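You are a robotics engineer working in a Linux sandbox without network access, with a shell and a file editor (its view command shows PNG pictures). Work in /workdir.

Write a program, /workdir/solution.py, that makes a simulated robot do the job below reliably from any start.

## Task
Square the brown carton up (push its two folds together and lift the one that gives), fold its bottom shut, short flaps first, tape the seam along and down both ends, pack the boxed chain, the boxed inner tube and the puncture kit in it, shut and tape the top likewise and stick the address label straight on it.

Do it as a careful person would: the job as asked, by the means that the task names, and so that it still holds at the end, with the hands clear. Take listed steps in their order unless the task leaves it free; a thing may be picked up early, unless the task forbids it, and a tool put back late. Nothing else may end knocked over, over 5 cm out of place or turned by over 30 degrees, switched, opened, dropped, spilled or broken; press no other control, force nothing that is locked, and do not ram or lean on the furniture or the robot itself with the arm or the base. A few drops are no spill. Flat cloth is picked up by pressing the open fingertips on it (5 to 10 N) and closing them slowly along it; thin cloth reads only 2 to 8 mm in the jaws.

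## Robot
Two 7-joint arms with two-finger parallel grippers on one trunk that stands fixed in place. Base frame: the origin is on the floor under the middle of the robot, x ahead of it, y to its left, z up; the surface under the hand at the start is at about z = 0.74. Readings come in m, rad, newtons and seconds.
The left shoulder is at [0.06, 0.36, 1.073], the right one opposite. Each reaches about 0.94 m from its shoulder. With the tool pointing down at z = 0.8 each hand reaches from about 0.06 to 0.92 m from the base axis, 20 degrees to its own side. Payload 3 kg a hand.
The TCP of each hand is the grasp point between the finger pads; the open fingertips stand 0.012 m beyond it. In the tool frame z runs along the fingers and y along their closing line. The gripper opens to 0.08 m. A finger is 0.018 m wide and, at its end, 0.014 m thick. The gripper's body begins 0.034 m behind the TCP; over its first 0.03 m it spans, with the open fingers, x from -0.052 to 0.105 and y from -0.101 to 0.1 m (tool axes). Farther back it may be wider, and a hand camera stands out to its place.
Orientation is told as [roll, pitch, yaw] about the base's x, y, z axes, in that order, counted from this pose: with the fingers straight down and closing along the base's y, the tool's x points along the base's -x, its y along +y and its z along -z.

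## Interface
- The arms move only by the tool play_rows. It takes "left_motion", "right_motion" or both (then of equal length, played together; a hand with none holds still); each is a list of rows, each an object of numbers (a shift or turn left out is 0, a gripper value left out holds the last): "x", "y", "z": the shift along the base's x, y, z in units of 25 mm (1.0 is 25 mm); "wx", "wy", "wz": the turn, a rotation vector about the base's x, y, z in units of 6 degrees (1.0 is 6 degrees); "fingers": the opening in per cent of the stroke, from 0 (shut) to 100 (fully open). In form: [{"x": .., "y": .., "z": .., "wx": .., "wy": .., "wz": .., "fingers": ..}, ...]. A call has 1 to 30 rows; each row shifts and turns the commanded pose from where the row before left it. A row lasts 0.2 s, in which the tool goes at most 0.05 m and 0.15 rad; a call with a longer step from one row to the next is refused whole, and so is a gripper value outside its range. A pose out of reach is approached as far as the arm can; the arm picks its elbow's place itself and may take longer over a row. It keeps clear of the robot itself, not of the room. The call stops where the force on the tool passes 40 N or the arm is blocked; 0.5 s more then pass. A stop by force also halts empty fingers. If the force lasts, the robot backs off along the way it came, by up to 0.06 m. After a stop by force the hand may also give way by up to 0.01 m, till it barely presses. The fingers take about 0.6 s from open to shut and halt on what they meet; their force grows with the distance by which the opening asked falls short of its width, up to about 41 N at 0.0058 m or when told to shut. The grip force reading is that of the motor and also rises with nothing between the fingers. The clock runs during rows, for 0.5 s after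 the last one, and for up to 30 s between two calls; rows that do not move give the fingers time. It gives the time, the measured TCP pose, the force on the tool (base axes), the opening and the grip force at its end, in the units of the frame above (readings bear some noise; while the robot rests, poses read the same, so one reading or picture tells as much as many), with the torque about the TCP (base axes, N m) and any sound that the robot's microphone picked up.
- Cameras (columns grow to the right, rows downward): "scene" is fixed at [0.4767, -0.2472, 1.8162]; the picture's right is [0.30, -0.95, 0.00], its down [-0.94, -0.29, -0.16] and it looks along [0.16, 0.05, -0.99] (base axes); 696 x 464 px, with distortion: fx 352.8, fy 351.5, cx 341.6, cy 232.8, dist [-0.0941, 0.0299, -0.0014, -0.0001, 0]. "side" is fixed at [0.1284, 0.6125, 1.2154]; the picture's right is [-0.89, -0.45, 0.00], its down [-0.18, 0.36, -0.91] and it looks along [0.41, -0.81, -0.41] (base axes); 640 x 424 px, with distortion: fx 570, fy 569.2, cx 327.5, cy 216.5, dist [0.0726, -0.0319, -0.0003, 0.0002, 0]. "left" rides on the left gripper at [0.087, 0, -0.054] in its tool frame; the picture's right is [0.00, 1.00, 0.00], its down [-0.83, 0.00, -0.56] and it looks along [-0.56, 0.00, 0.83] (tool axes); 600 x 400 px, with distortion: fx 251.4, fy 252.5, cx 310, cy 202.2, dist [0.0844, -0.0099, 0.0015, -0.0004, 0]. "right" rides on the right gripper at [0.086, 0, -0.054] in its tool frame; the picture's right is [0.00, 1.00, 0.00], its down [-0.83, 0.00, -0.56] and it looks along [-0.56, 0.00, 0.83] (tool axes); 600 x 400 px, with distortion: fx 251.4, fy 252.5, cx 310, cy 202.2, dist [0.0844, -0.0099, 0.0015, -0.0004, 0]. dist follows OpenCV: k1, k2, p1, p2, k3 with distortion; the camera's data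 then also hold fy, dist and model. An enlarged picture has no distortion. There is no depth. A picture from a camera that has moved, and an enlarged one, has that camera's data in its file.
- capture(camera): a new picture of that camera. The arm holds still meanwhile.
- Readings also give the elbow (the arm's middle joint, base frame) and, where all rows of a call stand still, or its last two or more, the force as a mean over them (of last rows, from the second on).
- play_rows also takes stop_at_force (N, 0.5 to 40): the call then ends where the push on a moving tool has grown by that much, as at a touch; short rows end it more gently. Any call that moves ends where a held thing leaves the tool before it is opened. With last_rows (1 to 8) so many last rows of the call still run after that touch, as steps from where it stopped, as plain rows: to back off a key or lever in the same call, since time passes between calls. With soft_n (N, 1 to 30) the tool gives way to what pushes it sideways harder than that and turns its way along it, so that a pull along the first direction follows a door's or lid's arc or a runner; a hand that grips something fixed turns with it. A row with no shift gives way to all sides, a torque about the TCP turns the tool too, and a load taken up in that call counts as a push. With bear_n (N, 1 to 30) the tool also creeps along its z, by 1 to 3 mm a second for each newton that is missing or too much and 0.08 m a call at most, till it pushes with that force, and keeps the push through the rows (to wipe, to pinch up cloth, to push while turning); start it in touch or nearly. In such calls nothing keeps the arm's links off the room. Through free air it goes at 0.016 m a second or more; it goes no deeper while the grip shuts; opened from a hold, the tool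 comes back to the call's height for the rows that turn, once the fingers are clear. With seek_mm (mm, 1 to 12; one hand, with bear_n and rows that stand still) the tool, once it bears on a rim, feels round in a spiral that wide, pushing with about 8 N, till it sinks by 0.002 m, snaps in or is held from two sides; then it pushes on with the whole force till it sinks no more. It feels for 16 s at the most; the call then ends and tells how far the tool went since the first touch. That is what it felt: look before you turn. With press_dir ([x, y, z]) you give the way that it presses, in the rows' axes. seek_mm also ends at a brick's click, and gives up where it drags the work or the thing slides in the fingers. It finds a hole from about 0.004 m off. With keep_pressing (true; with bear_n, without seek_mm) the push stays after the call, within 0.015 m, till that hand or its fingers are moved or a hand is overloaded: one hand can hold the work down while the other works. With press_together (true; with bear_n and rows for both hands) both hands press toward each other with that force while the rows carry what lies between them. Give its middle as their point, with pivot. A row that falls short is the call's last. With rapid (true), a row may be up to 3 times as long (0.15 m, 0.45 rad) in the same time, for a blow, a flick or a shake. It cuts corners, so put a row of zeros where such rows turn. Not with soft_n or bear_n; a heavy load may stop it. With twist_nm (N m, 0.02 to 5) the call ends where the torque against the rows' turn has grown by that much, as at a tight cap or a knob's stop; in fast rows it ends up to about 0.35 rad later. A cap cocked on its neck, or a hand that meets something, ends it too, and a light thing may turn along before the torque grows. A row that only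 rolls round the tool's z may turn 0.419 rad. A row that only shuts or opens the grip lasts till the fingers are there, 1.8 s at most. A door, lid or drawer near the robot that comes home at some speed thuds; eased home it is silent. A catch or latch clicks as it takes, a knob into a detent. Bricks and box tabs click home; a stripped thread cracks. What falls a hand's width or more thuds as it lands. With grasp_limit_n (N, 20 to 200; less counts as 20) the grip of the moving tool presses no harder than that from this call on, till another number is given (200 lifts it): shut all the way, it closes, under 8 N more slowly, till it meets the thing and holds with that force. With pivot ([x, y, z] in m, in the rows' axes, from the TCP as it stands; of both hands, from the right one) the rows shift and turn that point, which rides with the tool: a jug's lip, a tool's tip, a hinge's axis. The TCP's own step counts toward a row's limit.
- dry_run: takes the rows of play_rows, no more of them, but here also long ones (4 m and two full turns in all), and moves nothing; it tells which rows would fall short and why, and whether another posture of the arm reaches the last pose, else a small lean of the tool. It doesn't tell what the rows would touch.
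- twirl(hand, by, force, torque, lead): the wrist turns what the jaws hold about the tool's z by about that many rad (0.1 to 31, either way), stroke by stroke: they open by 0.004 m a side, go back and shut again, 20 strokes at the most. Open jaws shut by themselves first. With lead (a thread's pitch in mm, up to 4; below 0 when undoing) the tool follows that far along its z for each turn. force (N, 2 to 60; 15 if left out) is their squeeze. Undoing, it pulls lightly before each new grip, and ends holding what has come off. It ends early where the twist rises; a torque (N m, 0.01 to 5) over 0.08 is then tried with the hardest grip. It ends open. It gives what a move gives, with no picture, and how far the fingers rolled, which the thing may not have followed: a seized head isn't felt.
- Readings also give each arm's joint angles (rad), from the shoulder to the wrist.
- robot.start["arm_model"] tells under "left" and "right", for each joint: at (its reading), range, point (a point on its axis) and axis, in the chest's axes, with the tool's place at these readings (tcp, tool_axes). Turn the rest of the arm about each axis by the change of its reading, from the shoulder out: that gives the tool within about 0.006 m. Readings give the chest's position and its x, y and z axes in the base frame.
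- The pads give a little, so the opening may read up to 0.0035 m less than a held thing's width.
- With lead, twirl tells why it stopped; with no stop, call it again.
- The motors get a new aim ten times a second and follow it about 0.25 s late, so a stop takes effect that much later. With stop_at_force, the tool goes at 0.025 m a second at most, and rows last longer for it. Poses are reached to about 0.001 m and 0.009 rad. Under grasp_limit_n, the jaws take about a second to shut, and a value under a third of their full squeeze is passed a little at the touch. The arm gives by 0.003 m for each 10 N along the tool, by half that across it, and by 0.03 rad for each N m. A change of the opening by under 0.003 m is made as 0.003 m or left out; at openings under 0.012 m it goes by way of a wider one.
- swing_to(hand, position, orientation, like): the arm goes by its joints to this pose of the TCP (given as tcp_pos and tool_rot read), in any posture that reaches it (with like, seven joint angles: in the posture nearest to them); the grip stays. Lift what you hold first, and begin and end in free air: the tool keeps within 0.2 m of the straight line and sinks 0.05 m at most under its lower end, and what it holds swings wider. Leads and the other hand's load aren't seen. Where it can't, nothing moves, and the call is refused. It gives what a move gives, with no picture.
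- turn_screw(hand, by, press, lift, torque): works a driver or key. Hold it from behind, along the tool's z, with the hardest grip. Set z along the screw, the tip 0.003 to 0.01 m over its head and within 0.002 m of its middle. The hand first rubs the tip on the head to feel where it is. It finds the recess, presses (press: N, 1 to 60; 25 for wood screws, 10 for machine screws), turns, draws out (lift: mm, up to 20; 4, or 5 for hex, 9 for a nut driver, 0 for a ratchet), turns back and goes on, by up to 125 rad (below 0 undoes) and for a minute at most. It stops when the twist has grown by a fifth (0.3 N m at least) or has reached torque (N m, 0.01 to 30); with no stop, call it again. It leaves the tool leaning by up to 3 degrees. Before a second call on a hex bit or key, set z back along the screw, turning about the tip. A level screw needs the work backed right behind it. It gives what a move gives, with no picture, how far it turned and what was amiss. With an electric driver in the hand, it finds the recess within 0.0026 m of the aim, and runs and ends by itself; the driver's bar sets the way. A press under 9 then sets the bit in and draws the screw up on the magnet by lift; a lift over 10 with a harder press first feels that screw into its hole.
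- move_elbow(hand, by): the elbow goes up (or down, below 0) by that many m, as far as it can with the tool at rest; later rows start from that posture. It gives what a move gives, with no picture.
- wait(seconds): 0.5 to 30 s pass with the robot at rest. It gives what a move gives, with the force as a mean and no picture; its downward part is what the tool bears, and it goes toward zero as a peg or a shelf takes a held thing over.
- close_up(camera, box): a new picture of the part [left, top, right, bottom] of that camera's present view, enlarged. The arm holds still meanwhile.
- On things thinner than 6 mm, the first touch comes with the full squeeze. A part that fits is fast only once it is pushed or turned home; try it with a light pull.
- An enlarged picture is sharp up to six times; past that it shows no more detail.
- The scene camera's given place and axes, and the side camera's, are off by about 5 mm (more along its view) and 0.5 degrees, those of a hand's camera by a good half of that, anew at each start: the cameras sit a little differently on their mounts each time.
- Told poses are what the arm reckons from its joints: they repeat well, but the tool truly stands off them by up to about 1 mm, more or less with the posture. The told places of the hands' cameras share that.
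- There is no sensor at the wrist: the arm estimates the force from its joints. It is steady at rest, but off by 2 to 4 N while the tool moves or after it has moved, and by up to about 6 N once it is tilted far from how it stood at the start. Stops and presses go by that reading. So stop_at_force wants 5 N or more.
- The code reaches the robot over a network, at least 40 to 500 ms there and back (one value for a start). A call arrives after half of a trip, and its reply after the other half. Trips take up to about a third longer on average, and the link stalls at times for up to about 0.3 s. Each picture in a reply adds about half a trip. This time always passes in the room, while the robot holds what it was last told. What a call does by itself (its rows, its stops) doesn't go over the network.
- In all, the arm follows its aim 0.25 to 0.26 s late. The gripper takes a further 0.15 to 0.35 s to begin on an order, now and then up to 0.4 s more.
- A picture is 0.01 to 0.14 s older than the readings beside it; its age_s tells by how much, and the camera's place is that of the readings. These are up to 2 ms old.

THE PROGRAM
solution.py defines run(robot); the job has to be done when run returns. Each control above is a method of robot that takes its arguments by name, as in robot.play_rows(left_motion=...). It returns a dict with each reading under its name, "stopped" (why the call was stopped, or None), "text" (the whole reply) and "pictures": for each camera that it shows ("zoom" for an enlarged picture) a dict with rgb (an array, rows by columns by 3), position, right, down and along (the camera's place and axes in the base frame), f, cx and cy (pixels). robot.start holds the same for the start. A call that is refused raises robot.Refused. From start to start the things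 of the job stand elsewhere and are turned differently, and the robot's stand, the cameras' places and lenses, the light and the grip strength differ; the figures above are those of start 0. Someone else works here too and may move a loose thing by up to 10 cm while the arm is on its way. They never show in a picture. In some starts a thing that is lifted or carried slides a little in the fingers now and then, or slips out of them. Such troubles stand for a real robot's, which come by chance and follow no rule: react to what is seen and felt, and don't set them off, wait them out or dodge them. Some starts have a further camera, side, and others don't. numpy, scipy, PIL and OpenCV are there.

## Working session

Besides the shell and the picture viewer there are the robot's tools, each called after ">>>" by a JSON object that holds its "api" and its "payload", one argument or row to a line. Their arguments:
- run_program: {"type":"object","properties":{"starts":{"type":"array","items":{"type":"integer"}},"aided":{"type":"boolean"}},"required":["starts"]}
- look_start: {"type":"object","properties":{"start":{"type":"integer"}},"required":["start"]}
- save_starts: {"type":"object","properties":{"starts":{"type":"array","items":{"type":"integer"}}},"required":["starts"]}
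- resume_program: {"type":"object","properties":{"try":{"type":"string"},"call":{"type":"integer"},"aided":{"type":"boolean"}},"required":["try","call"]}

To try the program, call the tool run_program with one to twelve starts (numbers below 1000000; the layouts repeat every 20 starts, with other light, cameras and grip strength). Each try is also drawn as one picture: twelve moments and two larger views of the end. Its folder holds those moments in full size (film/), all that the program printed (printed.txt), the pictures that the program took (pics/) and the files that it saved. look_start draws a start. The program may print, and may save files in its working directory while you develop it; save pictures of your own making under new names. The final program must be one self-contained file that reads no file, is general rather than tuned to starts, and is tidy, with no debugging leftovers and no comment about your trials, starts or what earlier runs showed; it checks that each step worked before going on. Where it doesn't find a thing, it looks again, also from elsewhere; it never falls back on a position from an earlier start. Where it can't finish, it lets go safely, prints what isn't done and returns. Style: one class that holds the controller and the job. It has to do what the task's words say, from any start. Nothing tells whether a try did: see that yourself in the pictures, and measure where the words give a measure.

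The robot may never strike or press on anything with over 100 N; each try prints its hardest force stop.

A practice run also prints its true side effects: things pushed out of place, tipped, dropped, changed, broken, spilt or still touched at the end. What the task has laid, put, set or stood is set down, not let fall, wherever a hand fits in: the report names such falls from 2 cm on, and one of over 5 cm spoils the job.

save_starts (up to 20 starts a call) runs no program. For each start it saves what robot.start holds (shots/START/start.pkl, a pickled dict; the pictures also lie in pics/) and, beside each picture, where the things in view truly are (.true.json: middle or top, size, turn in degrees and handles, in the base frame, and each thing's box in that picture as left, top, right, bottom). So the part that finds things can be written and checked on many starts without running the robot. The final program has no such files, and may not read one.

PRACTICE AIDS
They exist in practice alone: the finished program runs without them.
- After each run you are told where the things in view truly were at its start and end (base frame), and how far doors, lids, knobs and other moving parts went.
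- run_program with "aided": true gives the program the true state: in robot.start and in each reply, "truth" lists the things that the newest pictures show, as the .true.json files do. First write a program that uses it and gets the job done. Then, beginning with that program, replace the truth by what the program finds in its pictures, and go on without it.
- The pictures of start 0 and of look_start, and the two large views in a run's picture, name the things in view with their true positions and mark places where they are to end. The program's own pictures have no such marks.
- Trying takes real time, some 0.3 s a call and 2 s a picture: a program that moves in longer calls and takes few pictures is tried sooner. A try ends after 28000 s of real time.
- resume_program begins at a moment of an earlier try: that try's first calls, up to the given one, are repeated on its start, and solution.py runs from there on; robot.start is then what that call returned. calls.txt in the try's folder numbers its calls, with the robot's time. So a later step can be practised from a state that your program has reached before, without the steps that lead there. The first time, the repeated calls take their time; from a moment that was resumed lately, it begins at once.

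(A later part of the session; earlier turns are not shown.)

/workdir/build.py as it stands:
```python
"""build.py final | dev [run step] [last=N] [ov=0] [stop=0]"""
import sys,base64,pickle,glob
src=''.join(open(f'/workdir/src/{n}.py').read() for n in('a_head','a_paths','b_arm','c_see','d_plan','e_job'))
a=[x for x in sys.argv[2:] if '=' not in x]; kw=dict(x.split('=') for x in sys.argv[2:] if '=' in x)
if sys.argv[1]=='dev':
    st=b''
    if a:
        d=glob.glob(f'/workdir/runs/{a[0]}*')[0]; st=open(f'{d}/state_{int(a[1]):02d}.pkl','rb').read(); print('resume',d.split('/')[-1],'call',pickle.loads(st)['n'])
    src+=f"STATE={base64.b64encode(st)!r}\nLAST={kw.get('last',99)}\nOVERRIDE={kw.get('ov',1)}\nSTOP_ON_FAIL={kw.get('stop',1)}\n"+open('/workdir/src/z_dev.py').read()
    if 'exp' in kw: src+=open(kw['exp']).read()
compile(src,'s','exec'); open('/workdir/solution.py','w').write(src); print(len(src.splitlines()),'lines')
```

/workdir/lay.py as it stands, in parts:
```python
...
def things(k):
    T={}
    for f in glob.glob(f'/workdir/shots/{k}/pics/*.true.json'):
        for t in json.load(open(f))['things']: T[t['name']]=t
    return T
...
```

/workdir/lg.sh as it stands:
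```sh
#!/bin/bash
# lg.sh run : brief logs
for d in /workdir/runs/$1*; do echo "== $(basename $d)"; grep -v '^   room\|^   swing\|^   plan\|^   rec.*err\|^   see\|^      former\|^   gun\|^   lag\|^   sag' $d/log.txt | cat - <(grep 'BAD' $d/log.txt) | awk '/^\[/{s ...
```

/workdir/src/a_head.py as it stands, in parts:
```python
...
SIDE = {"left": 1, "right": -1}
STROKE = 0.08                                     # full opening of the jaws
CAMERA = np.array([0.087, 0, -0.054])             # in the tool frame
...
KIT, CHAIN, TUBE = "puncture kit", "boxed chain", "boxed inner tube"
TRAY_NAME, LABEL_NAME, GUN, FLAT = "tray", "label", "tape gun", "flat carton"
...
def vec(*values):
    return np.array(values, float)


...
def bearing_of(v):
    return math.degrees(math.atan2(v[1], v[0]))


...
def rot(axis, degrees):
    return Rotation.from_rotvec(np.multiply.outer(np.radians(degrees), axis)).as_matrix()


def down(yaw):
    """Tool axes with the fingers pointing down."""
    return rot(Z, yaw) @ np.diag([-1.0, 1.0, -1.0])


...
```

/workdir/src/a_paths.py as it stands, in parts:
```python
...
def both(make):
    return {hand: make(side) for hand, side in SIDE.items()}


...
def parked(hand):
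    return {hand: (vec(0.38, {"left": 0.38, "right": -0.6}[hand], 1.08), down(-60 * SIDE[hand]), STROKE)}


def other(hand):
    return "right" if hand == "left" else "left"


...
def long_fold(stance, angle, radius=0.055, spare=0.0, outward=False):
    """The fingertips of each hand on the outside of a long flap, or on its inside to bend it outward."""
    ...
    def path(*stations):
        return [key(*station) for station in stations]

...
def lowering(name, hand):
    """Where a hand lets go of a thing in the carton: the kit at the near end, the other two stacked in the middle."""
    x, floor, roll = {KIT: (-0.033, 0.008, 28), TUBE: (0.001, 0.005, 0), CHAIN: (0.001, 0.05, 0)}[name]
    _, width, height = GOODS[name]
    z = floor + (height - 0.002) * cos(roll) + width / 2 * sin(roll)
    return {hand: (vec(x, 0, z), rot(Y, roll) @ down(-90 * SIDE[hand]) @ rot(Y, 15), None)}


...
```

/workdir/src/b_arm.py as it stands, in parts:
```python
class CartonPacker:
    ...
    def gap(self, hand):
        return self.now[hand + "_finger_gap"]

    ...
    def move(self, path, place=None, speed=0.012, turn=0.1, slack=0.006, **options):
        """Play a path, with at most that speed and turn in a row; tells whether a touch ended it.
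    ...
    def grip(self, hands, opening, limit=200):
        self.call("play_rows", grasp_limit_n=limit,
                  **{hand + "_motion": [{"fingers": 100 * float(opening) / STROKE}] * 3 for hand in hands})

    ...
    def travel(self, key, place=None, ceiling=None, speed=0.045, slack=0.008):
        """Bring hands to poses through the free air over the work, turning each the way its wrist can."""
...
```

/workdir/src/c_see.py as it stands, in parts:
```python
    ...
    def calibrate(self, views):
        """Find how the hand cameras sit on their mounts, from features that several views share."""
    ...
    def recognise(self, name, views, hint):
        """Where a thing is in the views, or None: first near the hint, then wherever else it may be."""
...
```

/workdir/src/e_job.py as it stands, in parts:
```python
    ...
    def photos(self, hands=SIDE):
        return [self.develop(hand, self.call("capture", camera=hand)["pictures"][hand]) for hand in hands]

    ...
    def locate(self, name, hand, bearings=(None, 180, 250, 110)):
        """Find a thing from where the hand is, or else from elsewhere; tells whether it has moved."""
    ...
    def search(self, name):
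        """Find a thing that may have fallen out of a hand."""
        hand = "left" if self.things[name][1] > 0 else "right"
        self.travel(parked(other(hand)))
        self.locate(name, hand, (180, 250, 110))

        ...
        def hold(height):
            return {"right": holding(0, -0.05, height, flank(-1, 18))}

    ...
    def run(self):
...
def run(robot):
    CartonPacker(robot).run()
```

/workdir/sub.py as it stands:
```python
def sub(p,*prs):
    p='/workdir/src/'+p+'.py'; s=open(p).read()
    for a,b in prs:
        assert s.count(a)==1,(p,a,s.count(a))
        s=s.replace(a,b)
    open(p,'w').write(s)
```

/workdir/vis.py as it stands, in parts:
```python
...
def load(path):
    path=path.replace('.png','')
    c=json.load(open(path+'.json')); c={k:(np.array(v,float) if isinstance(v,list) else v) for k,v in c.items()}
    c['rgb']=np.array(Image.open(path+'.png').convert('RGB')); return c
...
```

```bash
cd /workdir && python3 - <<'E'
from sub import sub
sub('a_paths',
('''        away=path((-0.18, end, -30, back), (-0.18, 0.04, -25)))
''','''        away=path((-0.18, end, -30, back), (-0.18, 0.04, -25)),
        forward=path((0.06, 0.06, 0)))
'''),
('''    """The gun's paths: up the far end, over its edge, along the seam, round and down the near end, the cut, away.

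''','''    """The gun's paths: up the far end, over its edge, along the seam, round and down the near end, the cut, away.

    At last it comes forward again, where the wrist can level it without turning over.
'''),
('''def scooping(hand):
    """A hand gets under a splayed long flap and brings it up and over."""
    position, axes, opening = long_fold("upright", -85, spare=0.008)[hand]
''','''def scooping(hand):
    """A hand gets under a splayed long flap and brings it up and over; the left one may push the carton aside."""
    position, axes, opening = long_fold("upright", -85, spare={"left": 0.008, "right": 0.024}[hand])[hand]
'''))
sub('b_arm',
('''            if hand in self.load:
                name, (position, hold) = self.load.pop(hand)
                turn = self.pose(hand)[1] @ hold.T
                self.things[name] = vec(*(self.pose(hand)[0] - turn @ position)[:2], bearing_of(turn @ X))
        return reply
''','''            self.unload(hand)
        return reply

    def unload(self, hand):
        """Note that what a hand held now lies somewhere under it."""
        if hand in self.load:
            name, (position, hold) = self.load.pop(hand)
            turn = self.pose(hand)[1] @ hold.T
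            self.things[name] = vec(*(self.pose(hand)[0] - turn @ position)[:2], bearing_of(turn @ X))
'''))
sub('e_job',
('''        self.travel({"right": (self.pose("right")[0], down(self.gun_home[2]), None)}, slack=0.1)
''','''        self.move(paths.forward, place, 0.03, slack=0.1)
'''),
('''            if self.load.pop(hand, None) or self.gap(hand) < 0.03:
                self.grip([hand], min(STROKE, self.gap(hand) + 0.025))
''','''            if hand in self.load or self.gap(hand) < 0.03:
                self.unload(hand)
                self.grip([hand], min(STROKE, self.gap(hand) + 0.025))
'''),
('''        """Find a thing that may have fallen out of a hand."""
        hand = "left" if self.things[name][1] > 0 else "right"
        self.travel(parked(other(hand)))
        self.locate(name, hand, (180, 250, 110))
''','''        """Find a thing that may have fallen out of a hand: near where it should be, or anywhere on the table."""
        hand = "left" if self.things[name][1] > 0 else "right"
        self.travel(parked(other(hand)))
        try:
            self.locate(name, hand, (180, 250))
        except Failure:
            place = self.recognise(name, self.look_round(), self.things[name])
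            if place is None:
                raise
            self.things[name] = place
            self.travel(parked("left") | parked("right"))
'''),
('''    def survey(self, attempt):
        """Look over the table, check the cameras against each other and find all the things."""
        def viewpoint(x, y, z, yaw, tilt):
            def pose(s):
                axes = down(-s * yaw) @ rot(Y, tilt)
                return vec(x - 0.04 * attempt, s * (y + 0.04 * attempt) - 0.13, z) - axes @ CAMERA, axes, STROKE
            return both(pose)
''','''    def look_round(self, aside=0.0):
        """Pictures of the whole table from several viewpoints."""
        def viewpoint(x, y, z, yaw, tilt):
            def pose(s):
                axes = down(-s * yaw) @ rot(Y, tilt)
                return vec(x - aside, s * (y + aside) - 0.13, z) - axes @ CAMERA, axes, STROKE
            return both(pose)
'''),
('''            views += self.photos()
        if not self.calibrate(views):
''','''            views += self.photos()
        return views

    def survey(self, attempt):
        """Look over the table, check the cameras against each other and find all the things."""
        views = self.look_round(0.04 * attempt)
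        if not self.calibrate(views):
'''),
('''        """See that the gun lies in its old place, and put it there if not."""
        for _ in range(3):
''','''        """See that the gun lies in its old place, and put it there if not."""
        if attempt:
            self.search(GUN)
        for _ in range(3):
'''))
E
cat > /tmp/e.py <<'E'
def experiment(d):
    d.run()
E
python3 build.py dev 070_start29 5 ov=0 stop=0 last=6
```

```text
resume 070_start29 call 87
1890 lines
```

```bash
cd /workdir && python3 - <<'E'
from sub import sub
sub('e_job',
('''        for hand in SIDE:
            for _ in range(3):
                if hand in self.load and self.gap(hand) > 0.01:
''','''        for hand in SIDE:
            if self.gap(hand) < 0.01:
                self.unload(hand)
            for _ in range(3):
                if hand in self.load:
'''))
E
python3 build.py dev 070_start29 5 ov=0 stop=0 last=6
```

```text
resume 070_start29 call 87
1892 lines
```

>>> {"api": "resume_program", "payload": {
  "try": "070_start29",
  "call": 87,
  "aided": true
}}

```text
start 29: the program ran to its end; ended at 349 s after 52 calls; force stops 0; side effects: none; picture: runs/071_start29/film.png
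truly, at the start (base frame, m): brown carton middle [0.471, -0.064, 0.742], turned -90.0 degrees; boxed chain middle [0.463, 0.204, 0.757], turned 2.0 degrees; brown carton inside top [0.431, -0.063, 0.818], turned -90.0 degrees; boxed inner tube middle [0.461, 0.284, 0.766], turned 2.0 degrees; puncture kit middle [0.466, 0.124, 0.756], turned 2.0 degrees; address label middle [0.669, -0.331, 0.815], turned -116.0 degrees; brown carton back wall middle [0.47, -0.214, 0.751], turned to 178.0 degrees (shut 90.0, open 0.0); brown carton back bottom flap middle [0.386, -0.213, 0.751], turned to 0.0 degrees (shut 90.0, open 0.0); order tray middle [0.463, 0.204, 0.747], turned -88.0 degrees; brown carton back top flap middle [0.554, -0.214, 0.751], turned to 0.0 degrees (shut 90.0, open 0.0); brown carton left top flap middle [0.551, -0.029, 0.748], turned to 0.0 degrees (shut 90.0, open 0.0); brown carton left wall middle [0.471, -0.029, 0.748], turned to 2.0 degrees (shut 90.0, open 0.0); brown carton front bottom flap middle [0.387, -0.063, 0.742], turned to 0.0 degrees (shut 90.0, open 0.0); folded orange t-shirt middle [0.71, 0.307, 0.771], turned -89.0 degrees; brown carton front top flap middle [0.555, -0.064, 0.742], turned to 0.0 degrees (shut 90.0, open 0.0); brown carton left bottom flap middle [0.391, -0.028, 0.748], turned to 0.0 degrees (shut 90.0, open 0.0)
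truly, at the end (base frame, m): brown carton middle [0.596, 0.024, 0.861], turned 165.0 degrees; boxed chain middle [0.463, 0.204, 0.757], turned 2.0 degrees; brown carton inside top [0.576, -0.05, 0.901], turned 165.0 degrees; boxed inner tube middle [0.461, 0.284, 0.766], turned 2.0 degrees; puncture kit middle [0.466, 0.124, 0.756], turned 2.0 degrees; address label middle [0.669, -0.331, 0.815], turned -116.0 degrees; red tape gun middle [0.403, -0.518, 0.769], turned -98.0 degrees; brown carton right bottom flap middle [0.502, -0.031, 0.902], turned to 91.2 degrees (shut 90.0, open 0.0); brown carton right wall middle [0.466, -0.02, 0.861], turned to 87.9 degrees (shut 90.0, open 0.0); brown carton front bottom flap middle [0.586, -0.013, 0.907], turned to 90.3 degrees (shut 90.0, open 0.0); brown carton back bottom flap middle [0.561, -0.086, 0.907], turned to 90.2 degrees (shut 90.0, open 0.0); brown carton back wall middle [0.551, -0.123, 0.861], turned to 92.1 degrees (shut 90.0, open 0.0); brown carton right top flap middle [0.466, -0.02, 0.782], turned to 0.0 degrees (shut 90.0, open 0.0); brown carton left bottom flap middle [0.645, -0.067, 0.903], turned to 90.3 degrees (shut 90.0, open 0.0); brown carton front top flap middle [0.596, 0.023, 0.778], turned to 1.6 degrees (shut 90.0, open 0.0); label feeder middle [0.693, -0.342, 0.777], turned -116.0 degrees
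truly, parts that move: brown carton back wall turns from 90 (shut) to 0 (open) degrees: 178 at the start, 45 to 178 on the way, 92.1 at the end; brown carton back bottom flap turns from 90 (shut) to 0 (open) degrees: 0 at the start, -1.9 to 90.3 on the way, 90.2 at the end; brown carton back top flap turns from 90 (shut) to 0 (open) degrees: 0 at the start, 0 to 1.9 on the way, 0.9 at the end; brown carton left top flap turns from 90 (shut) to 0 (open) degrees: 0 at the start, 0 to 0 on the way, 0 at the end; brown carton left wall turns from 90 (shut) to 0 (open) degrees: 2 at the start, 2 to 135 on the way, 87.9 at the end; brown carton front bottom flap turns from 90 (shut) to 0 (open) degrees: 0 at the start, 0 to 90.3 on the way, 90.3 at the end; brown carton front top flap turns from 90 (shut) to 0 (open) degrees: 0 at the start, -0.2 to 1.9 on the way, 1.6 at the end; brown carton left bottom flap turns from 90 (shut) to 0 (open) degrees: 0 at the start, 0 to 149.2 on the way, 90.3 at the end
The carton is packed, taped and labelled.
```

```bash
cd /workdir && ./lg.sh 071 170; awk '$1>=116 && $1<=130' runs/071_start29/trace.txt | sed 's/ [a-z][BTW][0-9-]*//g; s/\[(.*//' | cut -c1-200
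```

```text
== 071_start29
[5] tape True seam 0.66 [0.78 0.77 0.81 0.73 0.7 0.79]
[6] END call 139 t348 real 238
116 t300/157 play_rows run_tape tape r p[0.358 0.014 1.004] F[-3.8, 1.1, -3.6] g0.0224 q[-1.42  0.26  2.09  2.79  2.45  1.06 -0.7 ] 
117 t301/159 play_rows run_tape tape r p[0.371 0.01  1.014] F[-3.0, 1.8, -4.1] g0.0224 q[-1.42  0.29  2.06  2.77  2.41  1.01 -0.59] 
118 t303/164 play_rows run_tape tape r p[0.354 0.016 1.12 ] F[0.1, -0.3, -3.0] g0.0222 q[-1.5   0.68  2.28  2.7   2.5   0.55 -0.4 ] 
119 t306/168 play_rows run_tape tape l p[0.627 0.141 1.055] F[-0.6, -2.0, -0.6] g0.08 q[-0.01  0.24  0.21  1.87  0.7   1.2  -1.97] 
120 t309/174 play_rows run_tape tape r p[ 0.658 -0.074  1.143] F[-0.4, 0.6, -2.2] g0.0218 q[-0.99  0.7   1.46  2.04  1.49  0.61  0.78] 
121 t313/184 play_rows travel put_down r p[ 0.39  -0.482  1.032] F[0.6, -1.3, -4.0] g0.0218 q[-2.7   0.77  2.38  2.7  -0.56  1.13  1.82] 
122 t317/191 play_rows travel put_down r p[ 0.39  -0.482  0.797] F[0.7, -2.0, -4.0] g0.0218 q[-2.53 -0.25  2.38  2.79  0.81  0.23  0.78] 
123 t318/193 play_rows put_down run_tape r p[ 0.391 -0.482  0.78 ] F[-0.2, -0.6, -3.3] g0.0218 q[-2.6  -0.34  2.48  2.75  1.02  0.23  0.62] 
124 t320/197 play_rows put_down run_tape r p[ 0.391 -0.482  0.766] F[0.3, -2.1, -3.0] g0.0218 q[-2.54 -0.42  2.46  2.7   1.21  0.27  0.48] 
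125 t321/199 play_rows put_down run_tape r p[ 0.391 -0.482  0.766] F[0.7, -1.1, -0.6] g0.0419 q[-2.54 -0.43  2.46  2.7   1.21  0.27  0.48] 
126 t323/200 play_rows step put_down r p[ 0.39  -0.482  0.826] F[0.0, -0.3, -1.3] g0.0419 q[-2.01 -0.23  1.84  2.83  0.73  0.33  0.85] 
127 t330/208 play_rows travel watch l p[0.525 0.096 1.102] F[1.4, -1.9, 1.0] g0.08 q[ 0.12 -0.17  0.32  2.23  0.4   0.91 -1.04] r p[ 0.593 -0.237  1.065] F[0.4, -1.4, -0.3] g0.08 q[-0.77  0.07  0.95  
128 t332/211 play_rows travel watch l p[0.504 0.087 1.111] F[0.0, 0.2, 0.9] g0.08 q[ 0.12 -0.24  0.37  2.27  0.32  0.89 -0.82] r p[ 0.634 -0.188  1.112] F[-0.5, -0.9, 0.1] g0.08 q[-0.73  0.3   1.05  1
129 t333/212 play_rows travel watch l p[0.504 0.087 1.111] F[0.3, 0.0, 0.8] g0.08 q[ 0.12 -0.23  0.37  2.27  0.32  0.89 -0.82] r p[ 0.634 -0.188  1.112] F[-0.4, -0.9, 0.2] g0.08 q[-0.72  0.3   1.05  1
130 t0/214 capture watch find_carton 
```

```bash
cd /workdir && cp -r src /tmp/src_orderA && python3 - <<'E'
from sub import sub
sub('a_head',
('GOODS = {KIT: (0.085, 0.040, 0.024), TUBE: (0.110, 0.045, 0.045), CHAIN: (0.115, 0.052, 0.026)}','GOODS = {CHAIN: (0.115, 0.052, 0.026), TUBE: (0.110, 0.045, 0.045), KIT: (0.085, 0.040, 0.024)}'),
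('KIT, CHAIN, TUBE = "puncture kit", "boxed chain", "boxed inner tube"','CHAIN, TUBE, KIT = "boxed chain", "boxed inner tube", "puncture kit"'))
sub('a_paths',
('''    """Where a hand lets go of a thing in the carton: the kit at the near end, the other two stacked in the middle."""
    x, floor, roll = {KIT: (-0.033, 0.008, 28), TUBE: (0.001, 0.005, 0), CHAIN: (0.001, 0.05, 0)}[name]
''','''    """Where a hand lets go of a thing in the carton: the chain at the near end, the others stacked in the middle."""
    x, floor, roll = {CHAIN: (-0.035, 0.008, 28), TUBE: (0.001, 0.005, 0), KIT: (0.001, 0.05, 0)}[name]
'''),
('''down(yaw) @ rot(Y, 15), width + 0.018)}''','''down(yaw) @ rot(Y, 15), min(width + 0.018, 0.065))}'''))
sub('e_job',
('''        if name == KIT:
            self.push_kit_aside(hand)

    def push_kit_aside(self, hand):''','''        if name == CHAIN:
            self.clear_middle(hand)

    def clear_middle(self, hand):'''),
('''lowering(CHAIN, hand)[hand][1], 0)}''','''lowering(TUBE, hand)[hand][1], 0)}'''),
('''(vec(0.001, 0, 0.033), lowering''','''(vec(0.002, 0, 0.033), lowering'''),
('''for opening in (0.04, 0.055, 0.072, 0.05):''','''for opening in (0.03, 0.045, 0.062, 0.045):'''))
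sub('z_dev',("""        for line in r.get('text', '').splitlines():
            if 'short by' in line or""","""        for line in r.get('text', '').splitlines():
            if ('short by' in line and 'row 1:' not in line) or"""))
E
grep -n "^\[1[0-3]\]" runs/070_start2[05]/log.txt; python3 build.py dev 070_start20 10 ov=0 stop=0 last=14
```

```text
runs/070_start20/log.txt:67:[10] pack the puncture kit call 183 t451 real 686
runs/070_start20/log.txt:75:[11] pack the boxed inner tube call 221 t548 real 840
runs/070_start20/log.txt:81:[12] pack the boxed chain call 240 t586 real 879
runs/070_start20/log.txt:87:[13] fold the short top flaps call 259 t620 real 913
runs/070_start25/log.txt:70:[10] pack the puncture kit call 189 t484 real 709
runs/070_start25/log.txt:78:[11] pack the boxed inner tube call 227 t583 real 943
runs/070_start25/log.txt:84:[12] pack the boxed chain call 246 t622 real 981
runs/070_start25/log.txt:91:[12] pack the boxed chain call 262 t651 real 1012 retry
runs/070_start25/log.txt:100:[13] fold the short top flaps call 290 t705 real 1063
resume 070_start20 call 183
1892 lines
```

```bash
cd /workdir && python3 build.py dev ov=0 stop=0
```

```text
1892 lines
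```

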